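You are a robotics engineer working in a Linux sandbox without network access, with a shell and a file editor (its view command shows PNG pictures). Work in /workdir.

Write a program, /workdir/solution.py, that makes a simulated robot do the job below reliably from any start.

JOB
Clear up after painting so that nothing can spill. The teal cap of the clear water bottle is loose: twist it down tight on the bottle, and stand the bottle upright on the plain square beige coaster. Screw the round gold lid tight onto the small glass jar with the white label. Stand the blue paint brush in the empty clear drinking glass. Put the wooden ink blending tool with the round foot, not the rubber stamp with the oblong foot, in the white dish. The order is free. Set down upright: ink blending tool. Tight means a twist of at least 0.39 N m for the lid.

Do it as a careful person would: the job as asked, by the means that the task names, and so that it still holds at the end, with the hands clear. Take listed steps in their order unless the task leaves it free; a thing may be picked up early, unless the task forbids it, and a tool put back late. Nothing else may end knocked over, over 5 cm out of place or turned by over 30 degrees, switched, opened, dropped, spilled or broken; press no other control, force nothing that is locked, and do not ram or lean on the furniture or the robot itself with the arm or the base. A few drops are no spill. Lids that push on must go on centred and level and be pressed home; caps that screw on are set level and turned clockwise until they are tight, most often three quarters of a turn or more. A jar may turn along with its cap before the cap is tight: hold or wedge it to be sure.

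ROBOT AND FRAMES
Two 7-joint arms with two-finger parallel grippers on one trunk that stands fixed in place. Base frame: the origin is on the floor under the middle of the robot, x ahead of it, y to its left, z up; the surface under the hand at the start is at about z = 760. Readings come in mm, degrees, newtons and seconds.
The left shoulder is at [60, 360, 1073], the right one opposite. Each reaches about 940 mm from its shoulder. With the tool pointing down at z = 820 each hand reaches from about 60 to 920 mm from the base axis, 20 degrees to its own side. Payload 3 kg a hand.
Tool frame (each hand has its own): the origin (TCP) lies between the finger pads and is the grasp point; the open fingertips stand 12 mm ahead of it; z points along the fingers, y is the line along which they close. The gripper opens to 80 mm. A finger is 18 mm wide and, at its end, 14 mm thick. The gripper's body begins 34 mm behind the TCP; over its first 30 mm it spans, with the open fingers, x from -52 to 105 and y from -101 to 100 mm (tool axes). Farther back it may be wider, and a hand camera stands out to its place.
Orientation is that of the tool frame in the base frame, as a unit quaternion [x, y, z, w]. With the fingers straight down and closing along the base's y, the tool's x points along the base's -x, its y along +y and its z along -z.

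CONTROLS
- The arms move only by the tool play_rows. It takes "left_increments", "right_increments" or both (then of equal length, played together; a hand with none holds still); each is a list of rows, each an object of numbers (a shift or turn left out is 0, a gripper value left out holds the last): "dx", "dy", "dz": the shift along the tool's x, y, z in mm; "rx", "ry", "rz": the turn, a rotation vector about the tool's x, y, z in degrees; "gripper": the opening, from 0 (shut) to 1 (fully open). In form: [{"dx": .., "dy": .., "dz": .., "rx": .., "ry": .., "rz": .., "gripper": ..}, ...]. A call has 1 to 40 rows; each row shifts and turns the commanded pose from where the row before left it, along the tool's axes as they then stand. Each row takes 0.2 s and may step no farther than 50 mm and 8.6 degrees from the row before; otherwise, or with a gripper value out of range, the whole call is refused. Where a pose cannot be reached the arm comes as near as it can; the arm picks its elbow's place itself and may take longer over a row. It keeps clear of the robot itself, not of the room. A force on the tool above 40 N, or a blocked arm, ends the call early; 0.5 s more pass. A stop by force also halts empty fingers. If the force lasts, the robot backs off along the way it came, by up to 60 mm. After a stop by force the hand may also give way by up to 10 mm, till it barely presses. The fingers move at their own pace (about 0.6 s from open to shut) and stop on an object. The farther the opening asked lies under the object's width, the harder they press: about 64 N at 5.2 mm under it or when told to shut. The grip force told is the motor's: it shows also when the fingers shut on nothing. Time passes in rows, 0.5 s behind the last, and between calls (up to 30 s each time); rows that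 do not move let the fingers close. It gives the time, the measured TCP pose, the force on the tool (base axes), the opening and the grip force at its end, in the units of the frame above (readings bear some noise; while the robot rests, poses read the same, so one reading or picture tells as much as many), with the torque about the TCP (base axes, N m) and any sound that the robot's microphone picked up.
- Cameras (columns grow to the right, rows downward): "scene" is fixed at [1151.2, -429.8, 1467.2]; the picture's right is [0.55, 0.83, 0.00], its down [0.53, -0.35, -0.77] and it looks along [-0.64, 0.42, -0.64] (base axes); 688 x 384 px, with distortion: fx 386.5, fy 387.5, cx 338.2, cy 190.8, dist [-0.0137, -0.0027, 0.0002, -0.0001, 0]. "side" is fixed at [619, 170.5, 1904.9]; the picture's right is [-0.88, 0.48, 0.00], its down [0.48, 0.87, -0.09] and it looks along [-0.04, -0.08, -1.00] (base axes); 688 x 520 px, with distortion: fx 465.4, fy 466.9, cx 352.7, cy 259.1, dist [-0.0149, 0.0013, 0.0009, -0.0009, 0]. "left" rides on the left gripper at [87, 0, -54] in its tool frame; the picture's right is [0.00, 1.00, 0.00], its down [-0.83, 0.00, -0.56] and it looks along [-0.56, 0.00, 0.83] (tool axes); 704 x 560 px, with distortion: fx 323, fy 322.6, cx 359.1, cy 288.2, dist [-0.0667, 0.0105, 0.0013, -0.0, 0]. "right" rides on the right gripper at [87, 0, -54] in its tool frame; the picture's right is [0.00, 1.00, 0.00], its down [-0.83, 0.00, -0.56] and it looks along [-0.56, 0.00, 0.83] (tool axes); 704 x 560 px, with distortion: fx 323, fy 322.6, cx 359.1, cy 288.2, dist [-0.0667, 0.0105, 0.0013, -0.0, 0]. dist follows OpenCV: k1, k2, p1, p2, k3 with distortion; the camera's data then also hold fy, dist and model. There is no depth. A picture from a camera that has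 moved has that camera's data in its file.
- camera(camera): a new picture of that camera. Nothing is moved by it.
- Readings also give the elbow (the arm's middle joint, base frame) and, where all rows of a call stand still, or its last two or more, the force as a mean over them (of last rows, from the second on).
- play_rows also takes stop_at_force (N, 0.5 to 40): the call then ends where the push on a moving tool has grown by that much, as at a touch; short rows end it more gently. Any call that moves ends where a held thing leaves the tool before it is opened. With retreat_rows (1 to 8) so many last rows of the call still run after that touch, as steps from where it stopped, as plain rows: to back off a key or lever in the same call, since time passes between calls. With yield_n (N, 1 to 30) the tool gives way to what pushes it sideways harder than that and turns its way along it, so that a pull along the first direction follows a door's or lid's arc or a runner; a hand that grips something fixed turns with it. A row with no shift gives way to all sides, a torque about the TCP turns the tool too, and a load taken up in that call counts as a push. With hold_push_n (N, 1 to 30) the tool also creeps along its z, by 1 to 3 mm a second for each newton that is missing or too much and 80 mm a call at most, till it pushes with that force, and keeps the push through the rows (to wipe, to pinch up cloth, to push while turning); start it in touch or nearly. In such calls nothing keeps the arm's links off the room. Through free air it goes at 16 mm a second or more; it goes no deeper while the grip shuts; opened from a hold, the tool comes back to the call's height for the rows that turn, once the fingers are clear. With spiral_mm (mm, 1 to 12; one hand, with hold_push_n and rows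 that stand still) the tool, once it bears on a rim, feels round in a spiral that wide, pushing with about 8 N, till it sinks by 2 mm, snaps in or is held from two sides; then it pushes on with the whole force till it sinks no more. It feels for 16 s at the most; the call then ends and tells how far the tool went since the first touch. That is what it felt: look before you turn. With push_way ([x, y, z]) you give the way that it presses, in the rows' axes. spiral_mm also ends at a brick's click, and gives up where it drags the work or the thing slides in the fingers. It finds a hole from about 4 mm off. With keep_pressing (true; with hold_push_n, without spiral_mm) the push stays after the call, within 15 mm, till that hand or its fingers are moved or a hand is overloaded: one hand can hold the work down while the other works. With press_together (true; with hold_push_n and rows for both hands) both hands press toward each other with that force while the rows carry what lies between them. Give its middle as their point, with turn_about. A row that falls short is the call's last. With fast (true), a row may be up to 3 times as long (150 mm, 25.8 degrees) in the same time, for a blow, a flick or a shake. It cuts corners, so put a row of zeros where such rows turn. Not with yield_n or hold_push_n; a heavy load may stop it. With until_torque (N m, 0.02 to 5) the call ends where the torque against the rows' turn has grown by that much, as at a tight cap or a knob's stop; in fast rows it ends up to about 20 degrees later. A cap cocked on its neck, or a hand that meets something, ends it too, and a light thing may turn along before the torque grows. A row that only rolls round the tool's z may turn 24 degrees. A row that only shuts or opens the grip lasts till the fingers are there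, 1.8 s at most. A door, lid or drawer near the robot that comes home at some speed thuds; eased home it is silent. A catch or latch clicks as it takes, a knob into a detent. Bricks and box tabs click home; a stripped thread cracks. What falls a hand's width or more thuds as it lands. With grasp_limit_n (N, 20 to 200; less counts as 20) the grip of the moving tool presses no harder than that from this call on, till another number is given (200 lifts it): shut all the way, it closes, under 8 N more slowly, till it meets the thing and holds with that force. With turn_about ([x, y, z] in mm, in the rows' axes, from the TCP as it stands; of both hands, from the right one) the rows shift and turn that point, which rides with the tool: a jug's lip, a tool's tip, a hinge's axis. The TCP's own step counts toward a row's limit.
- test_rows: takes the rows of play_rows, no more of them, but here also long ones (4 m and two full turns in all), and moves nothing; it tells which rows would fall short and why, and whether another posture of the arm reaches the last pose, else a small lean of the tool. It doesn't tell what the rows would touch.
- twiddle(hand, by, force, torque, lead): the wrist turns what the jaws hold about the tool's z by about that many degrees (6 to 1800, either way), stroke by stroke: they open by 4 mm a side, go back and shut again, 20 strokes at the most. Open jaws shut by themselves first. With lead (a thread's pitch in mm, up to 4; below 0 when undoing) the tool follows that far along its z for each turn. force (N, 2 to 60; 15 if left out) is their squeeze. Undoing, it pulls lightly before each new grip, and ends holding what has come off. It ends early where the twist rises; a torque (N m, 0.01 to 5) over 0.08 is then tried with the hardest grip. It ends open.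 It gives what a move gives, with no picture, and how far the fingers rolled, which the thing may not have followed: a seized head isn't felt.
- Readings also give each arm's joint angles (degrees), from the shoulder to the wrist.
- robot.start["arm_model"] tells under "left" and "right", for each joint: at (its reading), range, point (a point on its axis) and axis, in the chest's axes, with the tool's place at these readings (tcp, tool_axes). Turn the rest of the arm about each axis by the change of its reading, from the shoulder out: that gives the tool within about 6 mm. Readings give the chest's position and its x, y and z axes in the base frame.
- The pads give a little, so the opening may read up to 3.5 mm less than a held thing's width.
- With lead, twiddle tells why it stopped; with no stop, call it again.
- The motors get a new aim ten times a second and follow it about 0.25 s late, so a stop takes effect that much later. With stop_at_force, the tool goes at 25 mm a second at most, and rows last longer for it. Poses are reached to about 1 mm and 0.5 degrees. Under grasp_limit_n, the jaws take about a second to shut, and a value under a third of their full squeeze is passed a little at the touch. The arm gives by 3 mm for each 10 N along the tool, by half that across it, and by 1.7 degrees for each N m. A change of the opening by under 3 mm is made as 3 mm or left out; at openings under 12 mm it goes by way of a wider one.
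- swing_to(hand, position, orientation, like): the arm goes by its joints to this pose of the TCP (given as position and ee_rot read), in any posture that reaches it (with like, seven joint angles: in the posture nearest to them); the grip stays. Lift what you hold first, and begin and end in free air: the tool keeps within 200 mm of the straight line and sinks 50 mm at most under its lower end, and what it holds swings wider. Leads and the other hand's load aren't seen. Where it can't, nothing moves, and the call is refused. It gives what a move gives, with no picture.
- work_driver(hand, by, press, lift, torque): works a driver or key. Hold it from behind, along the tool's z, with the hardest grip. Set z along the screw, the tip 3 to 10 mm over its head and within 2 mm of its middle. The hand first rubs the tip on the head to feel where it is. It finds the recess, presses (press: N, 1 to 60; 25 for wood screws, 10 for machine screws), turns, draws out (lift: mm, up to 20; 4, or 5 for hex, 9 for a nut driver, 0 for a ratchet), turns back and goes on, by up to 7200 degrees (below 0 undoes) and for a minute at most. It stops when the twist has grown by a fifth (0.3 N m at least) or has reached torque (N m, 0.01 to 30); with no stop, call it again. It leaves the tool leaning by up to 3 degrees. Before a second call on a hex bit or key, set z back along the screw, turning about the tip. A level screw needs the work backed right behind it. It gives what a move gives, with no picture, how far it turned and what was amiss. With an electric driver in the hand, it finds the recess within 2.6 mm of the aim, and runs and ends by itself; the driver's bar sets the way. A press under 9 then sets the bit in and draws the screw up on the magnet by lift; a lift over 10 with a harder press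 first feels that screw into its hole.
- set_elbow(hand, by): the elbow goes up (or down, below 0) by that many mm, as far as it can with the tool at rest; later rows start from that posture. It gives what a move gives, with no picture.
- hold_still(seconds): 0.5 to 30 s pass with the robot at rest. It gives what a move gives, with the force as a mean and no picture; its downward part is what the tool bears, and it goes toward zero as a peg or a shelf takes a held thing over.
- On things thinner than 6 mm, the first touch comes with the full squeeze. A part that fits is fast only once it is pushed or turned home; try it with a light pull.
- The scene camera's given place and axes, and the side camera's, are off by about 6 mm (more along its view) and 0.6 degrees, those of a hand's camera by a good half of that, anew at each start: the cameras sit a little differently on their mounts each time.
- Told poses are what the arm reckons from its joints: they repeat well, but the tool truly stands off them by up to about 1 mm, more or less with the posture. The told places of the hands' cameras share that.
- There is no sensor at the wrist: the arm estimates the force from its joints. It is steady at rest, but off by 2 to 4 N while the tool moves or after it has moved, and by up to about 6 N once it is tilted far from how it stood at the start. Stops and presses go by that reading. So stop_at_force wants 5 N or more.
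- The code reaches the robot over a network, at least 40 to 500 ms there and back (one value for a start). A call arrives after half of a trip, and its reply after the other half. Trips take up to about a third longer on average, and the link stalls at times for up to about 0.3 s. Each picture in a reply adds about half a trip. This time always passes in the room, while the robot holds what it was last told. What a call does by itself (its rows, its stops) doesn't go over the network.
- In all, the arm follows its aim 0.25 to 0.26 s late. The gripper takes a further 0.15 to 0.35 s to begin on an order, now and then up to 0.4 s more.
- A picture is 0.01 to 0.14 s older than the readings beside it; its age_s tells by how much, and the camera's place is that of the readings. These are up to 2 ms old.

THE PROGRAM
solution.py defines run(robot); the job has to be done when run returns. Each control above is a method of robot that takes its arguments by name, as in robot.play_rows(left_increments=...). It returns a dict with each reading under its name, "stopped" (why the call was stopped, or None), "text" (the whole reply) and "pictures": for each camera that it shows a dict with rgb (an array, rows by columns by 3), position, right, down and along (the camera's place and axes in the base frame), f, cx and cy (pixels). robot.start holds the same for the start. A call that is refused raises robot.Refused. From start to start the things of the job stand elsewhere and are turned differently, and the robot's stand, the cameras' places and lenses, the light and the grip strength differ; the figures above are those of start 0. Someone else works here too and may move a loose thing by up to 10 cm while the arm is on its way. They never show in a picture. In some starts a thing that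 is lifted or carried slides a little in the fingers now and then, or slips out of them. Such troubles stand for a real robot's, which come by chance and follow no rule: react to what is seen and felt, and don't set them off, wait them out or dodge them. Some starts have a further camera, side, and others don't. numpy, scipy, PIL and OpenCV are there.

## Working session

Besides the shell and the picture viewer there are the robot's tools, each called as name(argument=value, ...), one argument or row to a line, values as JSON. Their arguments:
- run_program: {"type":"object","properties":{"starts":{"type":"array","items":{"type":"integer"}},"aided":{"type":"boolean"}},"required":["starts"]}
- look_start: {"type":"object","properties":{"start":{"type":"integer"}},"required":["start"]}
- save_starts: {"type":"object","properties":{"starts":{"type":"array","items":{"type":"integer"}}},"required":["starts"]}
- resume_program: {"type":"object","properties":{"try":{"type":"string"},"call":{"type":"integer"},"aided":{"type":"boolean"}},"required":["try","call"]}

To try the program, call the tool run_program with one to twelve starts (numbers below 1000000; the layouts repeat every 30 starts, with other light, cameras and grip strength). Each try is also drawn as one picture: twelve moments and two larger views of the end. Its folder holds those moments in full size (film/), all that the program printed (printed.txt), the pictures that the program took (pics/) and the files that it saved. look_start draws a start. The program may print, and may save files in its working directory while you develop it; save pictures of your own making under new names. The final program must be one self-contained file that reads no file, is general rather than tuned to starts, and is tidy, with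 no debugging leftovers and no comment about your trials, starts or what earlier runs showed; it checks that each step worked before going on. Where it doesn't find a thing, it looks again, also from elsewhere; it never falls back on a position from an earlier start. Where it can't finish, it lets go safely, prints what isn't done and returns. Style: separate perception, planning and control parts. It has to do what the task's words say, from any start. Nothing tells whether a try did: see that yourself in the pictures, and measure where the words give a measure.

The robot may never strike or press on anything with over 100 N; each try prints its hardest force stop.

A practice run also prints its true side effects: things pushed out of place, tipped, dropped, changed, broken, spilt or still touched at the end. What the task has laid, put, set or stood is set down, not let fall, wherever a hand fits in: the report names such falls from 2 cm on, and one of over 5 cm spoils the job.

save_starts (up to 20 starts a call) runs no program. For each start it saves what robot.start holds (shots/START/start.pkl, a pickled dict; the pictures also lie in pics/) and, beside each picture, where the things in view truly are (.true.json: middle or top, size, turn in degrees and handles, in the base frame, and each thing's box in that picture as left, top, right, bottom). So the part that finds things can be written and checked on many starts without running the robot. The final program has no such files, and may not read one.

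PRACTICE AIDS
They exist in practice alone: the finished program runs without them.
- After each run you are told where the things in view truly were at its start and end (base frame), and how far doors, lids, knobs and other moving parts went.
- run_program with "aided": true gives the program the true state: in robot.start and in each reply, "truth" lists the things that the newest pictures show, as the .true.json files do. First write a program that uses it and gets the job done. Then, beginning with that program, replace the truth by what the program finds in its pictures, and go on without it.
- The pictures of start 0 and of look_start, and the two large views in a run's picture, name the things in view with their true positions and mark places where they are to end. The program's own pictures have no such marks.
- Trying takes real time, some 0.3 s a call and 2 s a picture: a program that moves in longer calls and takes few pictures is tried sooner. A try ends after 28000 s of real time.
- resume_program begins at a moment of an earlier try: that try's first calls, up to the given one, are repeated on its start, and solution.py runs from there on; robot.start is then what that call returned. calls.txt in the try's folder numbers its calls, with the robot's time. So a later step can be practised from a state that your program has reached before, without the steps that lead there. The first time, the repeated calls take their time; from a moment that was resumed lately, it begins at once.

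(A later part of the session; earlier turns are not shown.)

run_program(
  starts=[270,271,273,274,275,276,277,279,280,299],
)

```text
start 270: the program ran to its end; ended at 631 s after 252 calls; force stops 0; side effects: none; picture: runs/050_start270/film.png
truly, at the start (base frame, mm): water bottle middle [543.0, 130.0, 844.0], turned -130.0 degrees; chipboard blank middle [557.0, 229.0, 762.0], turned -167.0 degrees; clip jar middle [673.0, -335.0, 804.0], turned -154.0 degrees; paint brush middle [755.0, -207.0, 764.0], turned 87.0 degrees; water jar top [694.0, 133.0, 769.0], turned 64.0 degrees; ink blending tool middle [744.0, 13.0, 795.0], turned -13.0 degrees; sponge dish middle [619.0, 448.0, 776.0], turned -143.0 degrees; lid middle [543.0, 130.0, 926.0], turned -130.0 degrees; brush water glass middle [694.0, 133.0, 810.0], turned 64.0 degrees; lid middle [620.0, -220.0, 767.0], turned -90.0 degrees; sponge middle [795.0, 395.0, 776.0]; ink pad lid middle [840.0, 220.0, 776.0], turned -90.0 degrees; ink pad middle [840.0, 220.0, 768.0], turned -90.0 degrees
truly, at the end (base frame, mm): water bottle middle [559.0, 229.0, 848.0], turned -136.0 degrees; chipboard blank middle [557.0, 229.0, 762.0], turned -167.0 degrees; clip jar middle [675.0, -333.0, 804.0], turned -164.0 degrees; paint brush middle [713.0, 149.0, 856.0], turned -139.0 degrees; water jar top [694.0, 133.0, 769.0], turned 64.0 degrees; ink blending tool middle [616.0, 448.0, 799.0], turned -13.0 degrees; sponge dish middle [619.0, 448.0, 776.0], turned -143.0 degrees; lid middle [559.0, 229.0, 927.0], turned -46.0 degrees; brush water glass middle [694.0, 133.0, 810.0], turned 64.0 degrees; sponge middle [795.0, 395.0, 776.0]; lid middle [675.0, -333.0, 844.0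], turned 83.0 degrees; rubber stamp middle [840.0, 10.0, 792.0], turned -90.0 degrees; label print button middle [912.0, 490.0, 822.0], slid to -0.0 (shut 0.0, open 2.0); ink pad lid middle [840.0, 110.0, 776.0], turned -90.0 degrees; ink pad middle [840.0, 110.0, 768.0], turned -90.0 degrees
truly, parts that move: label print button slides from 0 (shut) to 2 (open) mm: -0 at the start, -0 to -0 on the way, -0 at the end; hutch drawer slides from 0 (shut) to 164 (open) mm: 0 at the start, 0 to 0 on the way, 0 at the end
The cap of the bottle took a twist of 1.29 N m.
Looking again, because a move was stopped: stopped in row 5 (right hand): the held thing left the tool; the commanded pose is now the measured one.
The cap of the closed jar took a twist of 1.32 N m.
The job is done.

start 271: the program ran to its end; ended at 530 s after 198 calls; force stops 0; side effects: none; picture: runs/050_start271/film.png
truly, at the start (base frame, mm): water bottle middle [481.0, 31.0, 844.0], turned -88.0 degrees; chipboard blank middle [522.0, 123.0, 762.0], turned -84.0 degrees; clip jar middle [483.0, -287.0, 804.0], turned 141.0 degrees; paint brush middle [650.0, -334.0, 764.0], turned -87.0 degrees; water jar top [639.0, 127.0, 769.0], turned 122.0 degrees; ink blending tool middle [599.0, -123.0, 795.0], turned 47.0 degrees; sponge dish middle [514.0, 264.0, 776.0], turned -94.0 degrees; lid middle [481.0, 31.0, 926.0], turned -88.0 degrees; brush water glass middle [639.0, 127.0, 810.0], turned 122.0 degrees; lid middle [570.0, -220.0, 767.0], turned -90.0 degrees; ink pad lid middle [790.0, 110.0, 776.0], turned -90.0 degrees; ink pad middle [790.0, 110.0, 768.0], turned -90.0 degrees; rubber stamp middle [790.0, 10.0, 792.0], turned -90.0 degrees; ink pad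 lid middle [790.0, 220.0, 776.0], turned -90.0 degrees; ink pad middle [790.0, 220.0, 768.0], turned -90.0 degrees
truly, at the end (base frame, mm): water bottle middle [525.0, 119.0, 848.0], turned -93.0 degrees; chipboard blank middle [522.0, 123.0, 762.0], turned -84.0 degrees; clip jar middle [483.0, -285.0, 804.0], turned 134.0 degrees; paint brush middle [628.0, 149.0, 857.0], turned -69.0 degrees; water jar top [639.0, 127.0, 769.0], turned 122.0 degrees; ink blending tool middle [512.0, 264.0, 799.0], turned 47.0 degrees; sponge dish middle [514.0, 264.0, 776.0], turned -94.0 degrees; lid middle [525.0, 119.0, 927.0], turned -3.0 degrees; brush water glass middle [639.0, 127.0, 810.0], turned 122.0 degrees; sponge middle [745.0, 395.0, 776.0]; label print button middle [862.0, 490.0, 822.0], slid to -0.0 (shut 0.0, open 2.0); rubber stamp middle [790.0, 10.0, 792.0], turned -90.0 degrees; lid middle [483.0, -285.0, 844.0], turned 94.0 degrees; ink pad lid middle [790.0, 110.0, 776.0], turned -90.0 degrees; ink pad middle [790.0, 110.0, 768.0], turned -90.0 degrees; label printer middle [868.0, 490.0, 790.0], turned -90.0 degrees
truly, parts that move: label print button slides from 0 (shut) to 2 (open) mm: -0 at the start, -0 to -0 on the way, -0 at the end; top desk drawer slides from 0 (shut) to 400 (open) mm: 0 at the start, 0 to 0 on the way, 0 at the end
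The cap of the bottle took a twist of 1.29 N m.
The cap of the closed jar took a twist of 1.21 N m.
The job is done.

start 273: the program ran to its end; ended at 494 s after 207 calls; force stops 0; side effects: none; picture: runs/050_start273/film.png
truly, at the start (base frame, mm): water bottle middle [641.0, -21.0, 844.0], turned -68.0 degrees; chipboard blank middle [451.0, 62.0, 762.0], turned 27.0 degrees; clip jar middle [612.0, -242.0, 804.0], turned -101.0 degrees; paint brush middle [728.0, -113.0, 764.0], turned 176.0 degrees; water jar top [597.0, 91.0, 769.0], turned 36.0 degrees; ink blending tool middle [565.0, -153.0, 795.0], turned -84.0 degrees; sponge dish middle [543.0, 246.0, 776.0], turned -39.0 degrees; lid middle [641.0, -21.0, 926.0], turned -68.0 degrees; brush water glass middle [597.0, 91.0, 810.0], turned 36.0 degrees; ink pad lid middle [740.0, 170.0, 776.0], turned -90.0 degrees; ink pad middle [740.0, 170.0, 768.0], turned -90.0 degrees; ink pad lid middle [740.0, 60.0, 776.0], turned -90.0 degrees; lid middle [520.0, -270.0, 767.0], turned -90.0 degrees; sponge middle [695.0, 345.0, 776.0]; ink pad middle [740.0, 60.0, 768.0], turned -90.0 degrees; rubber stamp middle [740.0, -40.0, 792.0], turned -90.0 degrees
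truly, at the end (base frame, mm): water bottle middle [451.0, 61.0, 848.0], turned -73.0 degrees; chipboard blank middle [451.0, 62.0, 762.0], turned 27.0 degrees; clip jar middle [613.0, -239.0, 804.0], turned -110.0 degrees; paint brush middle [607.0, 68.0, 857.0], turned 119.0 degrees; water jar top [597.0, 91.0, 769.0], turned 36.0 degrees; ink blending tool middle [542.0, 245.0, 799.0], turned -85.0 degrees; sponge dish middle [543.0, 246.0, 776.0], turned -39.0 degrees; lid middle [451.0, 61.0, 927.0], turned 17.0 degrees; lid middle [613.0, -239.0, 844.0], turned 102.0 degrees; brush water glass middle [597.0, 91.0, 810.0], turned 36.0 degrees; label print button middle [812.0, 440.0, 822.0], slid to -0.0 (shut 0.0, open 2.0); rubber stamp middle [740.0, -40.0, 792.0], turned -90.0 degrees; sponge middle [695.0, 345.0, 776.0]; ink pad lid middle [740.0, 60.0, 776.0], turned -90.0 degrees; ink pad middle [740.0, 60.0, 768.0], turned -90.0 degrees; label printer middle [818.0, 440.0, 790.0], turned -90.0 degrees
truly, parts that move: label print button slides from 0 (shut) to 2 (open) mm: -0 at the start, -0 to -0 on the way, -0 at the end; stapler arm turns from 0 (shut) to 9 (open) degrees: -0 at the start, -0 to -0 on the way, -0 at the end
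The cap of the bottle took a twist of 1.31 N m.
The cap of the closed jar took a twist of 1.43 N m.
The job is done.

start 274: the program ran to its end; ended at 505 s after 217 calls; force stops 0; side effects: none; picture: runs/050_start274/film.png
truly, at the start (base frame, mm): water bottle middle [654.0, -42.0, 844.0], turned -141.0 degrees; chipboard blank middle [502.0, 154.0, 762.0], turned 122.0 degrees; clip jar middle [667.0, 93.0, 804.0], turned 146.0 degrees; paint brush middle [681.0, -399.0, 764.0], turned -106.0 degrees; water jar top [669.0, 234.0, 769.0], turned -144.0 degrees; ink blending tool middle [571.0, -63.0, 795.0], turned 145.0 degrees; sponge dish middle [516.0, 395.0, 776.0], turned 58.0 degrees; lid middle [654.0, -42.0, 926.0], turned -141.0 degrees; brush water glass middle [669.0, 234.0, 810.0], turned -144.0 degrees; lid middle [570.0, -220.0, 767.0], turned -90.0 degrees; sponge middle [745.0, 395.0, 776.0]; ink pad lid middle [790.0, 220.0, 776.0], turned -90.0 degrees; ink pad middle [790.0, 220.0, 768.0], turned -90.0 degrees; ink pad lid middle [790.0, 110.0, 776.0], turned -90.0 degrees; ink pad middle [790.0, 110.0, 768.0], turned -90.0 degrees; label print button middle [862.0, 490.0, 822.0], slid to -0.0 (shut 0.0, open 2.0)
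truly, at the end (base frame, mm): water bottle middle [503.0, 154.0, 848.0], turned -143.0 degrees; chipboard blank middle [502.0, 154.0, 762.0], turned 122.0 degrees; clip jar middle [668.0, 92.0, 804.0], turned 142.0 degrees; paint brush middle [671.0, 259.0, 856.0], turned -93.0 degrees; water jar top [669.0, 234.0, 769.0], turned -144.0 degrees; ink blending tool middle [515.0, 395.0, 799.0], turned 145.0 degrees; sponge dish middle [516.0, 395.0, 776.0], turned 58.0 degrees; lid middle [503.0, 154.0, 927.0], turned -53.0 degrees; lid middle [668.0, 92.0, 844.0], turned 117.0 degrees; sponge middle [745.0, 395.0, 776.0]; label print button middle [862.0, 490.0, 822.0], slid to -0.0 (shut 0.0, open 2.0); rubber stamp middle [790.0, 10.0, 792.0], turned -90.0 degrees; brush water glass middle [669.0, 234.0, 810.0], turned -144.0 degrees; ink pad lid middle [790.0, 110.0, 776.0], turned -90.0 degrees; ink pad middle [790.0, 110.0, 768.0], turned -90.0 degrees; spray bottle trigger middle [1025.0, 526.0, 985.0], turned to -0.0 degrees (shut 0.0, open 20.0)
truly, parts that move: label print button slides from 0 (shut) to 2 (open) mm: -0 at the start, -0 to -0 on the way, -0 at the end; spray bottle trigger turns from 0 (shut) to 20 (open) degrees: -0 at the start, -0 to -0 on the way, -0 at the end; top desk drawer slides from 0 (shut) to 400 (open) mm: 0 at the start, 0 to 0 on the way, 0 at the end; hutch drawer slides from 0 (shut) to 164 (open) mm: 0 at the start, 0 to 0 on the way, 0 at the end
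The cap of the bottle took a twist of 1.41 N m.
The cap of the closed jar took a twist of 0.95 N m.
The job is done.

start 275: the program ran to its end; ended at 514 s after 226 calls; force stops 0; side effects: none; picture: runs/050_start275/film.png
truly, at the start (base frame, mm): water bottle middle [684.0, -122.0, 844.0], turned 49.0 degrees; chipboard blank middle [564.0, 305.0, 762.0], turned -163.0 degrees; clip jar middle [642.0, -23.0, 804.0], turned -151.0 degrees; paint brush middle [648.0, -360.0, 764.0], turned -31.0 degrees; water jar top [607.0, 85.0, 769.0], turned 80.0 degrees; ink blending tool middle [592.0, -253.0, 795.0], turned 70.0 degrees; sponge dish middle [438.0, 396.0, 776.0], turned -85.0 degrees; lid middle [684.0, -122.0, 926.0], turned 49.0 degrees; ink pad lid middle [740.0, 220.0, 776.0], turned -90.0 degrees; sponge middle [695.0, 395.0, 776.0]; ink pad middle [740.0, 220.0, 768.0], turned -90.0 degrees; brush water glass middle [607.0, 85.0, 810.0], turned 80.0 degrees; lid middle [520.0, -220.0, 767.0], turned -90.0 degrees; ink pad lid middle [740.0, 110.0, 776.0], turned -90.0 degrees; ink pad middle [740.0, 110.0, 768.0], turned -90.0 degrees; label print button middle [812.0, 490.0, 822.0], slid to -0.0 (shut 0.0, open 2.0)
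truly, at the end (base frame, mm): water bottle middle [565.0, 305.0, 848.0], turned 38.0 degrees; chipboard blank middle [564.0, 305.0, 762.0], turned -163.0 degrees; clip jar middle [644.0, -23.0, 804.0], turned -157.0 degrees; paint brush middle [616.0, 108.0, 857.0], turned -113.0 degrees; water jar top [607.0, 85.0, 769.0], turned 80.0 degrees; ink blending tool middle [438.0, 395.0, 799.0], turned 70.0 degrees; sponge dish middle [438.0, 396.0, 776.0], turned -85.0 degrees; lid middle [565.0, 305.0, 927.0], turned 128.0 degrees; lid middle [644.0, -23.0, 844.0], turned 110.0 degrees; brush water glass middle [607.0, 85.0, 810.0], turned 80.0 degrees; label print button middle [812.0, 490.0, 822.0], slid to -0.0 (shut 0.0, open 2.0); sponge middle [695.0, 395.0, 776.0]; rubber stamp middle [740.0, 10.0, 792.0], turned -90.0 degrees; spray bottle trigger middle [975.0, 526.0, 985.0], turned to -0.0 degrees (shut 0.0, open 20.0); ink pad lid middle [740.0, 110.0, 776.0], turned -90.0 degrees; label printer middle [818.0, 490.0, 790.0], turned -90.0 degrees
truly, parts that move: label print button slides from 0 (shut) to 2 (open) mm: -0 at the start, -0 to -0 on the way, -0 at the end; spray bottle trigger turns from 0 (shut) to 20 (open) degrees: -0 at the start, -0 to -0 on the way, -0 at the end; top desk drawer slides from 0 (shut) to 400 (open) mm: 0 at the start, 0 to 0 on the way, 0 at the end; stapler arm turns from 0 (shut) to 9 (open) degrees: -0 at the start, -0 to -0 on the way, -0 at the end; hutch drawer slides from 0 (shut) to 164 (open) mm: 0 at the start, 0 to 0 on the way, 0 at the end
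The cap of the bottle took a twist of 1.47 N m.
The cap of the closed jar took a twist of 1.24 N m.
The job is done.

start 276: the program ran to its end; ended at 564 s after 226 calls; force stops 0; side effects: none; picture: runs/050_start276/film.png
truly, at the start (base frame, mm): water bottle middle [654.0, -9.0, 844.0], turned 11.0 degrees; chipboard blank middle [629.0, 172.0, 762.0], turned -176.0 degrees; clip jar middle [611.0, -266.0, 804.0], turned 68.0 degrees; paint brush middle [692.0, -259.0, 764.0], turned 78.0 degrees; water jar top [685.0, 288.0, 769.0], turned -94.0 degrees; ink blending tool middle [506.0, -89.0, 795.0], turned -17.0 degrees; sponge dish middle [543.0, 502.0, 776.0], turned 115.0 degrees; lid middle [654.0, -9.0, 926.0], turned 10.0 degrees; lid middle [570.0, -170.0, 767.0], turned -90.0 degrees; brush water glass middle [685.0, 288.0, 810.0], turned -94.0 degrees; ink pad lid middle [790.0, 270.0, 776.0], turned -90.0 degrees; ink pad lid middle [790.0, 160.0, 776.0], turned -90.0 degrees; ink pad middle [790.0, 270.0, 768.0], turned -90.0 degrees; ink pad middle [790.0, 160.0, 768.0], turned -90.0 degrees
truly, at the end (base frame, mm): water bottle middle [630.0, 166.0, 848.0], turned 4.0 degrees; chipboard blank middle [629.0, 172.0, 762.0], turned -176.0 degrees; clip jar middle [609.0, -263.0, 804.0], turned 66.0 degrees; paint brush middle [683.0, 263.0, 857.0], turned 89.0 degrees; water jar top [685.0, 288.0, 769.0], turned -94.0 degrees; ink blending tool middle [542.0, 503.0, 799.0], turned -10.0 degrees; sponge dish middle [543.0, 502.0, 776.0], turned 115.0 degrees; lid middle [630.0, 166.0, 927.0], turned 94.0 degrees; lid middle [609.0, -263.0, 844.0], turned 120.0 degrees; sponge middle [745.0, 445.0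, 776.0]; brush water glass middle [685.0, 288.0, 810.0], turned -94.0 degrees; label print button middle [862.0, 540.0, 822.0], slid to -0.0 (shut 0.0, open 2.0); rubber stamp middle [790.0, 60.0, 792.0], turned -90.0 degrees; ink pad lid middle [790.0, 270.0, 776.0], turned -90.0 degrees; label printer middle [868.0, 540.0, 790.0], turned -90.0 degrees; ink pad lid middle [790.0, 160.0, 776.0], turned -90.0 degrees
truly, parts that move: label print button slides from 0 (shut) to 2 (open) mm: -0 at the start, -0 to -0 on the way, -0 at the end; stapler arm turns from 0 (shut) to 9 (open) degrees: -0 at the start, -0 to -0 on the way, -0 at the end
The cap of the bottle took a twist of 1.22 N m.
The cap of the closed jar took a twist of 1.26 N m.
The job is done.

start 277: the program ran to its end; ended at 487 s after 220 calls; force stops 0; side effects: none; picture: runs/050_start277/film.png
truly, at the start (base frame, mm): water bottle middle [530.0, 82.0, 844.0], turned -173.0 degrees; chipboard blank middle [483.0, 318.0, 762.0], turned -57.0 degrees; clip jar middle [583.0, -26.0, 804.0], turned -151.0 degrees; paint brush middle [555.0, -300.0, 764.0], turned -55.0 degrees; water jar top [653.0, 225.0, 769.0], turned -102.0 degrees; ink blending tool middle [423.0, 13.0, 795.0], turned -12.0 degrees; sponge dish middle [506.0, 489.0, 776.0], turned -40.0 degrees; brush water glass middle [653.0, 225.0, 810.0], turned -102.0 degrees; lid middle [530.0, 82.0, 926.0], turned -173.0 degrees; sponge middle [695.0, 445.0, 776.0]; ink pad lid middle [740.0, 270.0, 776.0], turned -90.0 degrees; ink pad middle [740.0, 270.0, 768.0], turned -90.0 degrees; label print button middle [812.0, 540.0, 822.0], slid to -0.0 (shut 0.0, open 2.0); lid middle [520.0,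 -170.0, 767.0], turned -90.0 degrees; ink pad lid middle [740.0, 160.0, 776.0], turned -90.0 degrees; ink pad middle [740.0, 160.0, 768.0], turned -90.0 degrees
truly, at the end (base frame, mm): water bottle middle [484.0, 317.0, 848.0], turned 177.0 degrees; chipboard blank middle [483.0, 318.0, 762.0], turned -57.0 degrees; clip jar middle [584.0, -24.0, 804.0], turned -152.0 degrees; paint brush middle [649.0, 200.0, 857.0], turned 79.0 degrees; water jar top [653.0, 225.0, 769.0], turned -102.0 degrees; ink blending tool middle [504.0, 489.0, 799.0], turned -12.0 degrees; sponge dish middle [506.0, 489.0, 776.0], turned -40.0 degrees; lid middle [584.0, -24.0, 844.0], turned 84.0 degrees; lid middle [484.0, 317.0, 927.0], turned -93.0 degrees; sponge middle [695.0, 445.0, 776.0]; label print button middle [812.0, 540.0, 822.0], slid to -0.0 (shut 0.0, open 2.0); rubber stamp middle [740.0, 60.0, 792.0], turned -90.0 degrees; brush water glass middle [653.0, 225.0, 810.0], turned -102.0 degrees; label printer middle [818.0, 540.0, 790.0], turned -90.0 degrees; ink pad lid middle [740.0, 270.0, 776.0], turned -90.0 degrees; chipboard divider middle [815.0, -84.0, 761.0], turned -88.0 degrees
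truly, parts that move: label print button slides from 0 (shut) to 2 (open) mm: -0 at the start, -0 to -0 on the way, -0 at the end; top desk drawer slides from 0 (shut) to 400 (open) mm: 0 at the start, 0 to 0 on the way, 0 at the end
The cap of the bottle took a twist of 1.06 N m.
The cap of the closed jar took a twist of 1.46 N m.
The job is done.

start 279: the program ran to its end; ended at 586 s after 240 calls; force stops 0; side effects: none; picture: runs/050_start279/film.png
truly, at the start (base frame, mm): water bottle middle [710.0, -126.0, 844.0], turned -51.0 degrees; chipboard blank middle [501.0, -9.0, 762.0], turned 177.0 degrees; clip jar middle [734.0, -275.0, 804.0], turned -6.0 degrees; paint brush middle [581.0, -419.0, 764.0], turned 25.0 degrees; water jar top [632.0, 78.0, 769.0], turned 38.0 degrees; ink blending tool middle [522.0, 81.0, 795.0], turned 113.0 degrees; sponge dish middle [605.0, 248.0, 776.0], turned 118.0 degrees; lid middle [570.0, -270.0, 767.0], turned -90.0 degrees; brush water glass middle [632.0, 78.0, 810.0], turned 38.0 degrees; lid middle [710.0, -126.0, 926.0], turned -51.0 degrees
truly, at the end (base frame, mm): water bottle middle [502.0, -11.0, 848.0], turned -64.0 degrees; chipboard blank middle [501.0, -9.0, 762.0], turned 176.0 degrees; clip jar middle [736.0, -275.0, 804.0], turned -12.0 degrees; paint brush middle [646.0, 58.0, 856.0], turned 121.0 degrees; water jar top [632.0, 78.0, 769.0], turned 38.0 degrees; ink blending tool middle [603.0, 248.0, 799.0], turned 105.0 degrees; sponge dish middle [605.0, 248.0, 776.0], turned 117.0 degrees; lid middle [502.0, -11.0, 927.0], turned 26.0 degrees; brush water glass middle [632.0, 78.0, 810.0], turned 38.0 degrees; lid middle [736.0, -275.0, 844.0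], turned 85.0 degrees; rubber stamp middle [790.0, -40.0, 792.0], turned -90.0 degrees; label print button middle [862.0, 440.0, 822.0], slid to -0.0 (shut 0.0, open 2.0); sponge middle [745.0, 345.0, 776.0]; ink pad lid middle [790.0, 60.0, 776.0], turned -90.0 degrees; ink pad middle [790.0, 60.0, 768.0], turned -90.0 degrees; label printer middle [868.0, 440.0, 790.0], turned -90.0 degrees
truly, parts that move: label print button slides from 0 (shut) to 2 (open) mm: -0 at the start, -0 to -0 on the way, -0 at the end; stapler arm turns from 0 (shut) to 9 (open) degrees: -0 at the start, -0 to -0 on the way, -0 at the end
The cap of the bottle took a twist of 1.17 N m.
The cap of the closed jar took a twist of 1.02 N m.
The job is done.

start 280: the program ran to its end; ended at 471 s after 207 calls; force stops 0; side effects: none; picture: runs/050_start280/film.png
truly, at the start (base frame, mm): water bottle middle [611.0, 36.0, 844.0], turned -141.0 degrees; chipboard blank middle [498.0, 118.0, 762.0], turned 94.0 degrees; clip jar middle [477.0, -56.0, 804.0], turned 7.0 degrees; paint brush middle [664.0, -266.0, 764.0], turned -30.0 degrees; water jar top [576.0, 276.0, 769.0], turned -151.0 degrees; ink blending tool middle [710.0, -28.0, 795.0], turned -46.0 degrees; sponge dish middle [597.0, 522.0, 776.0], turned 178.0 degrees; lid middle [611.0, 36.0, 926.0], turned -141.0 degrees; lid middle [570.0, -170.0, 767.0], turned -90.0 degrees; brush water glass middle [576.0, 276.0, 810.0], turned -151.0 degrees; chipboard divider middle [865.0, -194.0, 761.0], turned -90.0 degrees; rubber stamp middle [790.0, 60.0, 792.0], turned -90.0 degrees; chipboard divider middle [865.0, -84.0, 761.0], turned -88.0 degrees; chipboard divider middle [865.0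, -304.0, 761.0], turned -92.0 degrees; washi tape roll middle [800.0, -420.0, 767.0], turned -90.0 degrees
truly, at the end (base frame, mm): water bottle middle [499.0, 116.0, 848.0], turned -157.0 degrees; chipboard blank middle [498.0, 118.0, 762.0], turned 94.0 degrees; clip jar middle [477.0, -54.0, 804.0], turned -4.0 degrees; paint brush middle [601.0, 277.0, 857.0], turned -175.0 degrees; water jar top [576.0, 276.0, 769.0], turned -151.0 degrees; ink blending tool middle [595.0, 521.0, 799.0], turned -46.0 degrees; sponge dish middle [597.0, 522.0, 776.0], turned 178.0 degrees; lid middle [499.0, 116.0, 927.0], turned -67.0 degrees; lid middle [477.0, -54.0, 844.0], turned 40.0 degrees; sponge middle [745.0, 445.0, 776.0]; brush water glass middle [576.0, 276.0, 810.0], turned -151.0 degrees; label print button middle [862.0, 540.0, 822.0], slid to -0.0 (shut 0.0, open 2.0); rubber stamp middle [790.0, 60.0, 792.0], turned -90.0 degrees; ink pad lid middle [790.0, 270.0, 776.0], turned -90.0 degrees; label printer middle [868.0, 540.0, 790.0], turned -90.0 degrees; ink pad lid middle [790.0, 160.0, 776.0], turned -90.0 degrees
truly, parts that move: label print button slides from 0 (shut) to 2 (open) mm: -0 at the start, -0 to -0 on the way, -0 at the end; top desk drawer slides from 0 (shut) to 400 (open) mm: 0 at the start, 0 to 0 on the way, 0 at the end
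The cap of the bottle took a twist of 1.39 N m.
The cap of the closed jar took a twist of 1.33 N m.
The job is done.

start 299: the program ran to its end; ended at 598 s after 242 calls; force stops 0; side effects: none; picture: runs/050_start299/film.png
truly, at the start (base frame, mm): water bottle middle [528.0, -45.0, 844.0], turned 68.0 degrees; chipboard blank middle [504.0, 48.0, 762.0], turned 13.0 degrees; clip jar middle [503.0, -142.0, 804.0], turned -142.0 degrees; paint brush middle [723.0, -70.0, 764.0], turned 104.0 degrees; water jar top [690.0, 263.0, 769.0], turned 22.0 degrees; ink blending tool middle [645.0, -54.0, 795.0], turned -90.0 degrees; sponge dish middle [548.0, 195.0, 776.0], turned 169.0 degrees; brush water glass middle [690.0, 263.0, 810.0], turned 22.0 degrees; lid middle [528.0, -45.0, 926.0], turned 68.0 degrees; lid middle [570.0, -220.0, 767.0], turned -90.0 degrees; sponge middle [745.0, 395.0, 776.0]; ink pad lid middle [790.0, 220.0, 776.0], turned -90.0 degrees; ink pad middle [790.0, 220.0, 768.0], turned -90.0 degrees; ink pad lid middle [790.0, 110.0, 776.0], turned -90.0 degrees; ink pad middle [790.0, 110.0, 768.0], turned -90.0 degrees; washi tape roll middle [800.0, -470.0, 767.0], turned -90.0 degrees
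truly, at the end (base frame, mm): water bottle middle [508.0, 47.0, 848.0], turned 25.0 degrees; chipboard blank middle [504.0, 48.0, 762.0], turned 13.0 degrees; clip jar middle [503.0, -143.0, 804.0], turned -141.0 degrees; paint brush middle [692.0, 238.0, 857.0], turned 91.0 degrees; water jar top [690.0, 263.0, 769.0], turned 22.0 degrees; ink blending tool middle [547.0, 195.0, 799.0], turned -90.0 degrees; sponge dish middle [548.0, 195.0, 776.0], turned 169.0 degrees; lid middle [508.0, 47.0, 927.0], turned 115.0 degrees; lid middle [503.0, -143.0, 844.0], turned 22.0 degrees; sponge middle [745.0, 395.0, 776.0]; label print button middle [862.0, 490.0, 822.0], slid to -0.0 (shut 0.0, open 2.0); rubber stamp middle [790.0, 10.0, 792.0], turned -90.0 degrees; brush water glass middle [690.0, 263.0, 810.0], turned 22.0 degrees; ink pad lid middle [790.0, 110.0, 776.0], turned -90.0 degrees; ink pad middle [790.0, 110.0, 768.0], turned -90.0 degrees; label printer middle [868.0, 490.0, 790.0], turned -90.0 degrees
truly, parts that move: label print button slides from 0 (shut) to 2 (open) mm: -0 at the start, -0 to -0 on the way, -0 at the end; stapler arm turns from 0 (shut) to 9 (open) degrees: -0 at the start, -0 to -0 on the way, -0 at the end
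The cap of the bottle took a twist of 1.33 N m.
The cap of the closed jar took a twist of 1.26 N m.
The job is done.
```

```bash
cd /workdir && cmp solution.py dev/solution_v050.py && echo same && wc -l solution.py && python3 -m pyflakes solution.py; cat runs/050_start270/printed.txt | head -50; ls runs/050_start270; grep -n -i "left the\|leaves" runs/050_start270/calls.txt | cut -c1-250 | head; ls runs/050_start270/pics | grep png | head -80 | tr '\n' ' '
```

```text
same
1788 solution.py
The cap of the bottle took a twist of 1.29 N m.
Looking again, because a move was stopped: stopped in row 5 (right hand): the held thing left the tool; the commanded pose is now the measured one.
The cap of the closed jar took a twist of 1.32 N m.
The job is done.
calls.txt
film
film.png
pics
printed.txt
solution.py
000_left.png 000_right.png 000_scene.png 000_side.png 002_left.png 003_right.png 006_left.png 007_right.png 009_left.png 010_right.png 018_left.png 026_left.png 035_left.png 036_right.png 039_left.png 040_right.png 042_left.png 043_right.png 050_left.png 065_right.png 072_left.png 101_left.png 108_left.png 117_left.png 118_right.png 120_left.png 121_right.png 123_left.png 124_right.png 131_right.png 138_right.png 139_right.png 154_right.png 163_left.png 164_right.png 166_left.png 167_right.png 169_left.png 170_right.png 176_right.png 191_left.png 199_right.png 243_right.png 255_left.png 256_right.png 258_left.png 259_right.png 261_left.png 262_right.png 268_right.png 276_right.png 285_left.png 286_right.png 289_left.png 290_right.png 292_left.png 293_right.png 
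python3.13: No module named pyflakes
```

```bash
cd /workdir && cat dev/cl.py; grep -n -i "truth\|open(\|pickle\|imwrite\|\.save(" solution.py | head
```

```text
"""montage of the close looks (non-survey pictures) of runs: cl.py RUN from to [RUN from to]"""
import sys,json; sys.path.insert(0,'/workdir/dev')
from rl import *
def close(run):
    fs=[f for f in sorted(glob.glob('/workdir/runs/'+run+'/pics/*.png')) if '/000_' not in f]
    def sv(f):
        c=load(f); return abs(c['position'][2]-1199)<12 and abs(c['position'][0]-560)<14
    return [f for f in fs if not sv(f)]
if __name__=='__main__':
    a=sys.argv[1:]; sel=[]
    for r,i,j in zip(a[::3],a[1::3],a[2::3]):
        fs=close(r); print(r,[os.path.basename(f)[:-4] for f in fs]); sel+=fs[int(i):int(j)]
    mont([load(f)['rgb'] for f in sel],4,'/tmp/a.png',(400,318),[f.split('start')[1].replace('/pics','')[:-4] for f in sel])
```

```bash
cd /workdir && python3 dev/cl.py 050_start270 7 15; sed -n 128,178p runs/050_start270/calls.txt | cut -c1-170
```

```text
050_start270 ['018_left', '026_left', '050_left', '065_right', '072_left', '101_left', '108_left', '131_right', '138_right', '139_right', '154_right', '176_right', '191_left', '199_right', '243_right', '268_right', '276_right']
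128 312.3 s play_rows
129 313.7 s play_rows
130 315.7 s play_rows
131 319.6 s play_rows
132 319.9 s camera
133 320.4 s camera
134 323.3 s play_rows
135 323.6 s camera
136 324.1 s camera
137 326.4 s play_rows
138 326.7 s camera
139 327.2 s camera
140 337.5 s swing_to
141 338.6 s swing_to
142 343.7 s play_rows
143 348.9 s play_rows
144 349.3 s camera
145 353.3 s play_rows
146 355.4 s play_rows
147 357.4 s play_rows
148 359.8 s play_rows
149 361.7 s play_rows
150 364.9 s play_rows
151 367.1 s play_rows
152 368.7 s play_rows
153 370.6 s play_rows
154 376.7 s play_rows
155 379.1 s play_rows
156 380.5 s play_rows
157 380.8 s camera
158 382.4 s play_rows
159 385.3 s play_rows
160 388.9 s play_rows
161 391.3 s play_rows
162 397.1 s play_rows
163 402.7 s play_rows
164 403.0 s camera
165 406.3 s play_rows
166 408.3 s play_rows
167 410.3 s play_rows
168 416.9 s play_rows
169 419.3 s play_rows
170 421.6 s play_rows
171 427.0 s play_rows
172 429.2 s play_rows
173 432.4 s play_rows
174 434.8 s play_rows
175 440.4 s play_rows
176 442.4 s play_rows
177 445.6 s play_rows
178 447.4 s play_rows
```

View /workdir/runs/050_start270/film.png

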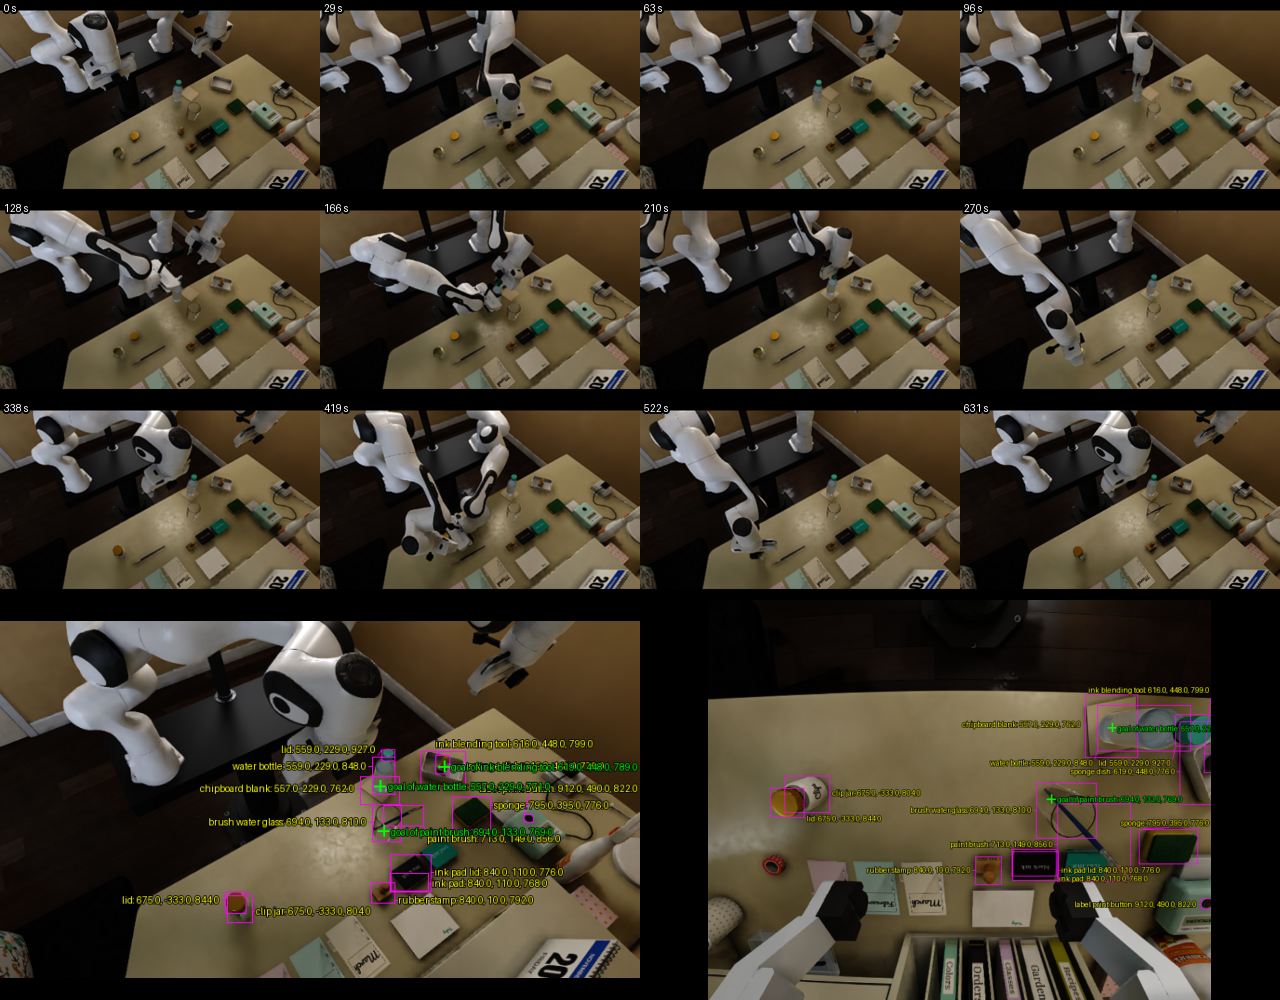

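View /tmp/a.png

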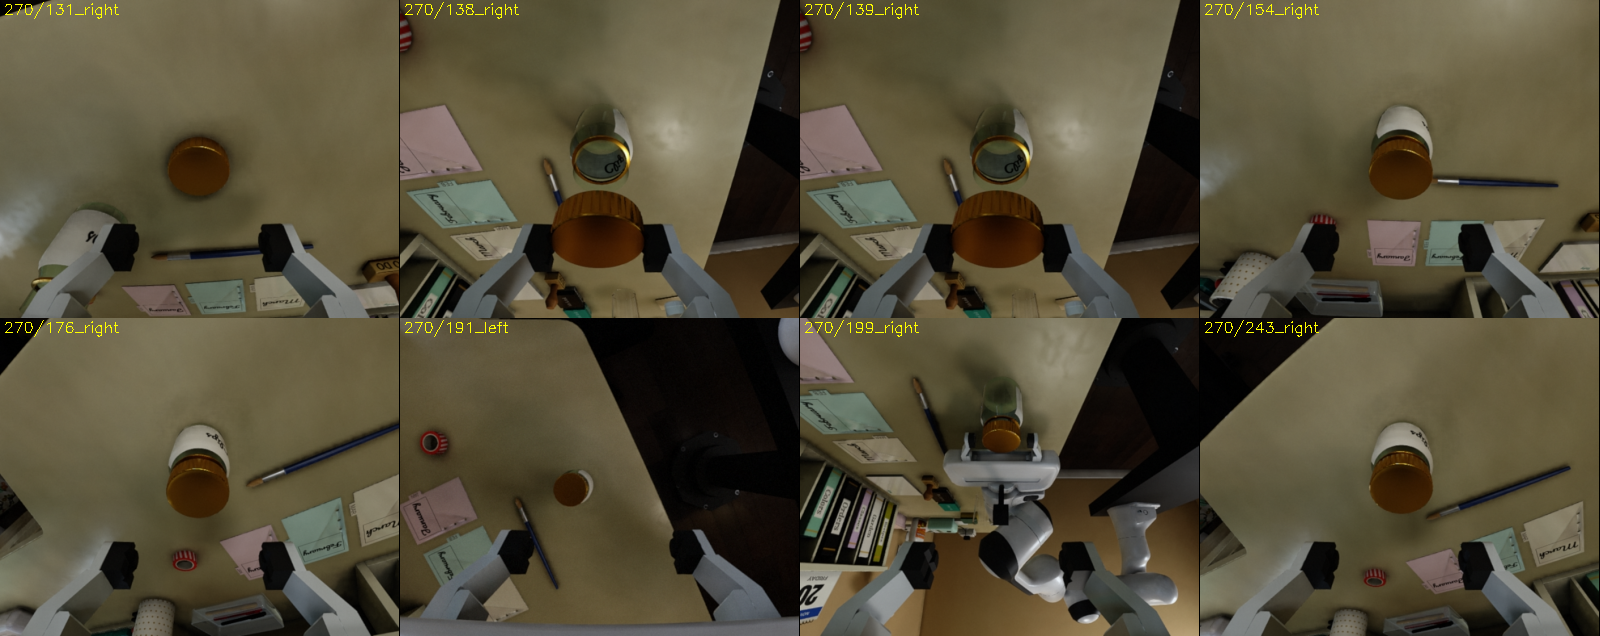

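```bash
cd /workdir && sed -n 95,145p runs/050_start270/calls.txt | tr '\n' ';'; echo; ls runs/050_start270/film; grep -n "^def \|^class \|    def " solution.py | sed -n '/lid\|jar\|cap/p'
```

```text
95 224.2 s camera;96 224.7 s camera;97 226.8 s play_rows;98 227.1 s camera;99 227.6 s camera;100 241.0 s swing_to;101 242.8 s swing_to;102 245.7 s play_rows;103 253.9 s play_rows;104 254.3 s camera;105 258.3 s play_rows;106 261.0 s play_rows;107 263.1 s play_rows;108 264.7 s play_rows;109 270.1 s play_rows;110 270.4 s camera;111 270.9 s camera;112 272.9 s play_rows;113 274.5 s play_rows;114 278.7 s play_rows;115 281.1 s play_rows;116 283.6 s play_rows;117 286.1 s play_rows;118 287.1 s play_rows;119 289.8 s play_rows;120 291.4 s play_rows;121 295.3 s play_rows;122 296.9 s play_rows;123 302.1 s play_rows;124 302.4 s camera;125 306.5 s play_rows;126 308.7 s play_rows;127 310.8 s play_rows;128 312.3 s play_rows;129 313.7 s play_rows;130 315.7 s play_rows;131 319.6 s play_rows;132 319.9 s camera;133 320.4 s camera;134 323.3 s play_rows;135 323.6 s camera;136 324.1 s camera;137 326.4 s play_rows;138 326.7 s camera;139 327.2 s camera;140 337.5 s swing_to;141 338.6 s swing_to;142 343.7 s play_rows;143 348.9 s play_rows;144 349.3 s camera;145 353.3 s play_rows;
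00_0s.png
01_29s.png
02_63s.png
03_96s.png
04_128s.png
05_166s.png
06_210s.png
07_270s.png
08_338s.png
09_419s.png
10_522s.png
11_631s.png
293:def lid_cues(eye):
297:def closed_jar_cues(eye):
303:def jar_cues(eye):
510:def lid_sag(view, underside):
729:def outside(points, sighting, solid):
939:def plan_cap_roll(scene):
949:def plan_lid(scene):
1614:    def close_jar(self):
1627:    def put_jar_back(self):
1633:    def put_lid_on(self):
1651:    def seat_lid(self, hand, seat):
1714:    def twist_tight(self, hand, name, cap, hold):
1726:    def twists(self, hand, name, cap, hold):
```

```bash
cd /workdir && grep -n "def " src/d_control.py
```

```text
27:def required(plan, complaint):
36:    def __init__(self, robot):
40:    def axes(self, hand):
43:    def pose(self, hand):
49:    def opening(self, hand):
52:    def twist(self, hand):
56:    def view(self, hand):
60:    def play(self, rows, **options):
69:    def _rows(self, hand, stations):
76:    def follow(self, ways, pace, openings=None, **options):
98:    def move_all(self, ways, pace=BRISK, openings=None):
112:    def move(self, hand, way, pace=BRISK):
115:    def rise(self, hand, pace=BRISK):
120:    def travel(self, poses, openings):
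130:    def swing(self, hand, pose, joints):
138:    def approach(self, hand, pose, *by_way_of):
151:    def feel_down(self, hand, pose):
161:    def set_opening(self, hand, opening):
168:    def squeeze(self, hand, width, force):
174:    def holds(self, hand, width):
186:    def __init__(self, robot):
193:    def straighten(self, poses):
199:    def _views_from(self, viewpoints):
213:    def survey(self):
224:    def view(self, hand):
227:    def locate(self, view, name, within=20.0):
239:    def confirm(self, hand, name):
246:    def hover(self, hand, name, grasp):
262:    def grasp(self, hand, name, grasp):
268:    def take(self, hand, name, grasp):
276:    def take_lying(self, hand, name, grasp):
298:    def check_load(self, hand):
303:    def carry(self, hand, pose, end_height=0.0):
314:    def carry_to(self, hand, target, plan, looking_height):
328:    def lower(self, hand, pose):
334:    def set_down(self, hand, pose):
344:    def shift(self, name, place, spin=0.0):
353:    def stand_on(self, name, target):
361:        def plan():
368:    def shift_lying(self, name, hand, grasp, pose):
373:    def stand_up(self, name):
382:    def let_go(self):
401:    def __init__(self, robot):
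406:    def open_tasks(self):
410:        def within(name, place, distance):
424:    def expect(self, *names):
430:    def put_tool_away(self):
434:    def put_bottle_away(self):
440:    def close_bottle(self):
457:    def close_jar(self):
470:    def put_jar_back(self):
476:    def put_lid_on(self):
484:        def roll():
494:    def seat_lid(self, hand, seat):
510:    def roll_down(self, hand, name, angle):
524:    def tighten(self, name):
557:    def twist_tight(self, hand, name, cap, hold):
569:    def twists(self, hand, name, cap, hold):
584:    def put_brush_away(self):
610:def run(robot):
```

```bash
cd /workdir && sed -n 455,525p src/d_control.py; sed -n 160,183p src/d_control.py; sed -n 246,268p src/d_control.py; sed -n 382,398p src/d_control.py
```

```text
            self.put_bottle_away()

    def close_jar(self):
        scene = self.scene
        if "closed jar" not in scene.things:
            self.tight.discard("closed jar")
            self.put_lid_on()
        if plan_hold(scene, "closed jar").merit < 0:
            spot = required(plan_workplace(scene, "closed jar"), "there is no room to hold the jar")
            self.jar_home = self.jar_home or scene.things["closed jar"]
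            self.jar_spin += self.shift("closed jar", spot)
        self.tighten("closed jar")
        if self.jar_home:
            self.put_jar_back()

    def put_jar_back(self):
        self.expect("closed jar")
        if apart(self.scene.things["closed jar"], self.jar_home) > SAME_PLACE:
            self.jar_spin += self.shift("closed jar", self.jar_home, -self.jar_spin)
        self.jar_home = None

    def put_lid_on(self):
        self.expect("lid", "jar")
        scene, hands = self.scene, self.hands
        hand, grasp = required(plan_lid(scene), "no hand can take the lid to the jar")
        self.take(hand, "lid", grasp)
        underside = np.array([*scene.things["lid"][:2], TABLE + scene.support("lid")]) - hands.pose(hand)[:3]
        underside = underside @ hands.axes(hand) * (1, 0, 1)

        def roll():
            return plan_roll(scene, hand, "lid", scene.things["jar"], SUPPORT["jar"] + GRIPS["lid"].height)

        seat = at_height(self.carry_to(hand, "jar", lambda: roll()[0], 150.0), TABLE + SUPPORT["jar"])
        sag = lid_sag(self.view(hand), hands.pose(hand)[:3] + hands.axes(hand) @ underside)
        self.seat_lid(hand, shifted(seat, sag * UP - tool_axes(seat) @ underside))
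        del self.loads[hand]
        self.roll_down(hand, "closed jar", roll()[1])
        del scene.things["lid"], scene.things["jar"]

    def seat_lid(self, hand, seat):
        """Hook the lid over the neck. It is on if it sinks below the rim, or else if the jar rises with it."""
        hands = self.hands
        for way in plan_hooking(self.scene, hand, seat):
            hands.move(hand, shifted(way[0], 8 * UP), STEADY)
            hands.move(hand, way[0], SLOW)
            hands.follow({hand: way[1:]}, CREEP, stop_at_force=10)
            sunk = abs(hands.feel_down(hand, seat)) < LID_DEPTH / 2
            self.check_load(hand)
            if sunk:
                return
            hands.move(hand, shifted(seat, 55 * UP), SLOW)
            if self.locate(self.view(hand), "jar") is None and self.lower(hand, seat) > -LID_DEPTH / 2:
                return
        raise Trouble("the lid does not sink onto the jar")

    def roll_down(self, hand, name, angle):
        """Run the gripped cap down its thread while pressing the vessel to the table, and let go."""
        hands = self.hands
        hands.play({hand: [{}] * 8}, hold_push_n=PRESS_N)
        hands.turns[hand] -= angle / 2
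        stopped = hands.play({hand: [{"rz": 8.0}] * round(angle / 8)}, hold_push_n=PRESS_N)
        if stopped:
            raise Trouble(f"the cap does not turn: {stopped}")
        hands.play({hand: [{"dz": -0.3 * PRESS_N}]})
        hands.set_opening(hand, GRIPS[name].opening)
        self.run_down.add(name)
        self.scene.things[name] = Sighting(*hands.pose(hand)[:2], 0.0, 1.0)
        hands.move(hand, shifted(hands.pose(hand), 35 * UP), STEADY)

    def tighten(self, name):
        """Hold the vessel from the side with one hand, and twist its cap tight with the other."""

    def set_opening(self, hand, opening):
        """Open or narrow the empty hand; a grip is first eased, so that the thing stays where it is."""
        now = self.opening(hand)
        easing = [{"gripper": min(now + 5, 80) / 80}, {}] if self.readings[f"{hand}_grasp_force"] > 5 else []
        if abs(now - opening) > 3:
            self.play({hand: easing + [{"gripper": opening / 80}]})

    def squeeze(self, hand, width, force):
        """Shut the fingers on something that should be this wide."""
        self.play({hand: [{"gripper": 0.0}, {}, {}]}, grasp_limit_n=force)
        if not self.holds(hand, width):
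            raise Trouble(f"the fingers shut to {self.opening(hand):.0f} mm instead of {width:.0f}")

    def holds(self, hand, width):
        return -5.0 < self.opening(hand) - width < 3.5


# What a hand carries: its name and width, the pose it was taken at and, in the
# tool frame, balls that have to keep clear of things and points on its outline.
Load = namedtuple("Load", "name width grasp balls outline")


class Worker:
    def hover(self, hand, name, grasp):
        """Bring the hand over a grasp and look; tells how far the thing is from where it was.

        The fainter the thing shows, the less this look may change its place.
        """
        self.hands.travel({hand: shifted(grasp, HOVER * UP), OTHER[hand]: PARK[OTHER[hand]]},
                          {hand: max(GRIPS[name].opening, 46)})
        view = self.view(hand)
        if rearranged(view, self.scene.things):
            raise Trouble("something has been moved")
        shift = self.locate(view, name)
        if shift is None or np.linalg.norm(shift) > SAME_PLACE * ramp(self.scene.things[name].score, 0.0, 0.8):
            self.hands.failures.append(Failure(hand, grasp, SAME_PLACE))
            raise Trouble(f"the {name} is not seen clearly where it was")
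        return shift

    def grasp(self, hand, name, grasp):
        """Shut the hand on a round thing from above."""
        grasp = shifted(grasp, self.hover(hand, name, grasp))
        self.hands.approach(hand, grasp, shifted(grasp, 32 * UP))
        self.hands.squeeze(hand, GRIPS[name].width, GRIPS[name].force)

    def take(self, hand, name, grasp):
    def let_go(self):
        """Put back what a hand still carries, and get both hands clear."""
        for hand in HANDS:
            load = self.loads.pop(hand, None)
            if load:
                self.hands.play({hand: [{}] * 3})
            if load and self.hands.opening(hand) > 3:
                self.loads[hand] = load._replace(width=self.hands.opening(hand))
                if apart(self.hands.pose(hand), load.grasp) > 5:
                    self.carry(hand, load.grasp)
                self.set_down(hand, load.grasp)
            if self.hands.readings[f"{hand}_grasp_force"] > 5:
                self.hands.set_opening(hand, min(self.hands.opening(hand) + 16, 80))
            self.hands.rise(hand)


class Job(Worker):
```

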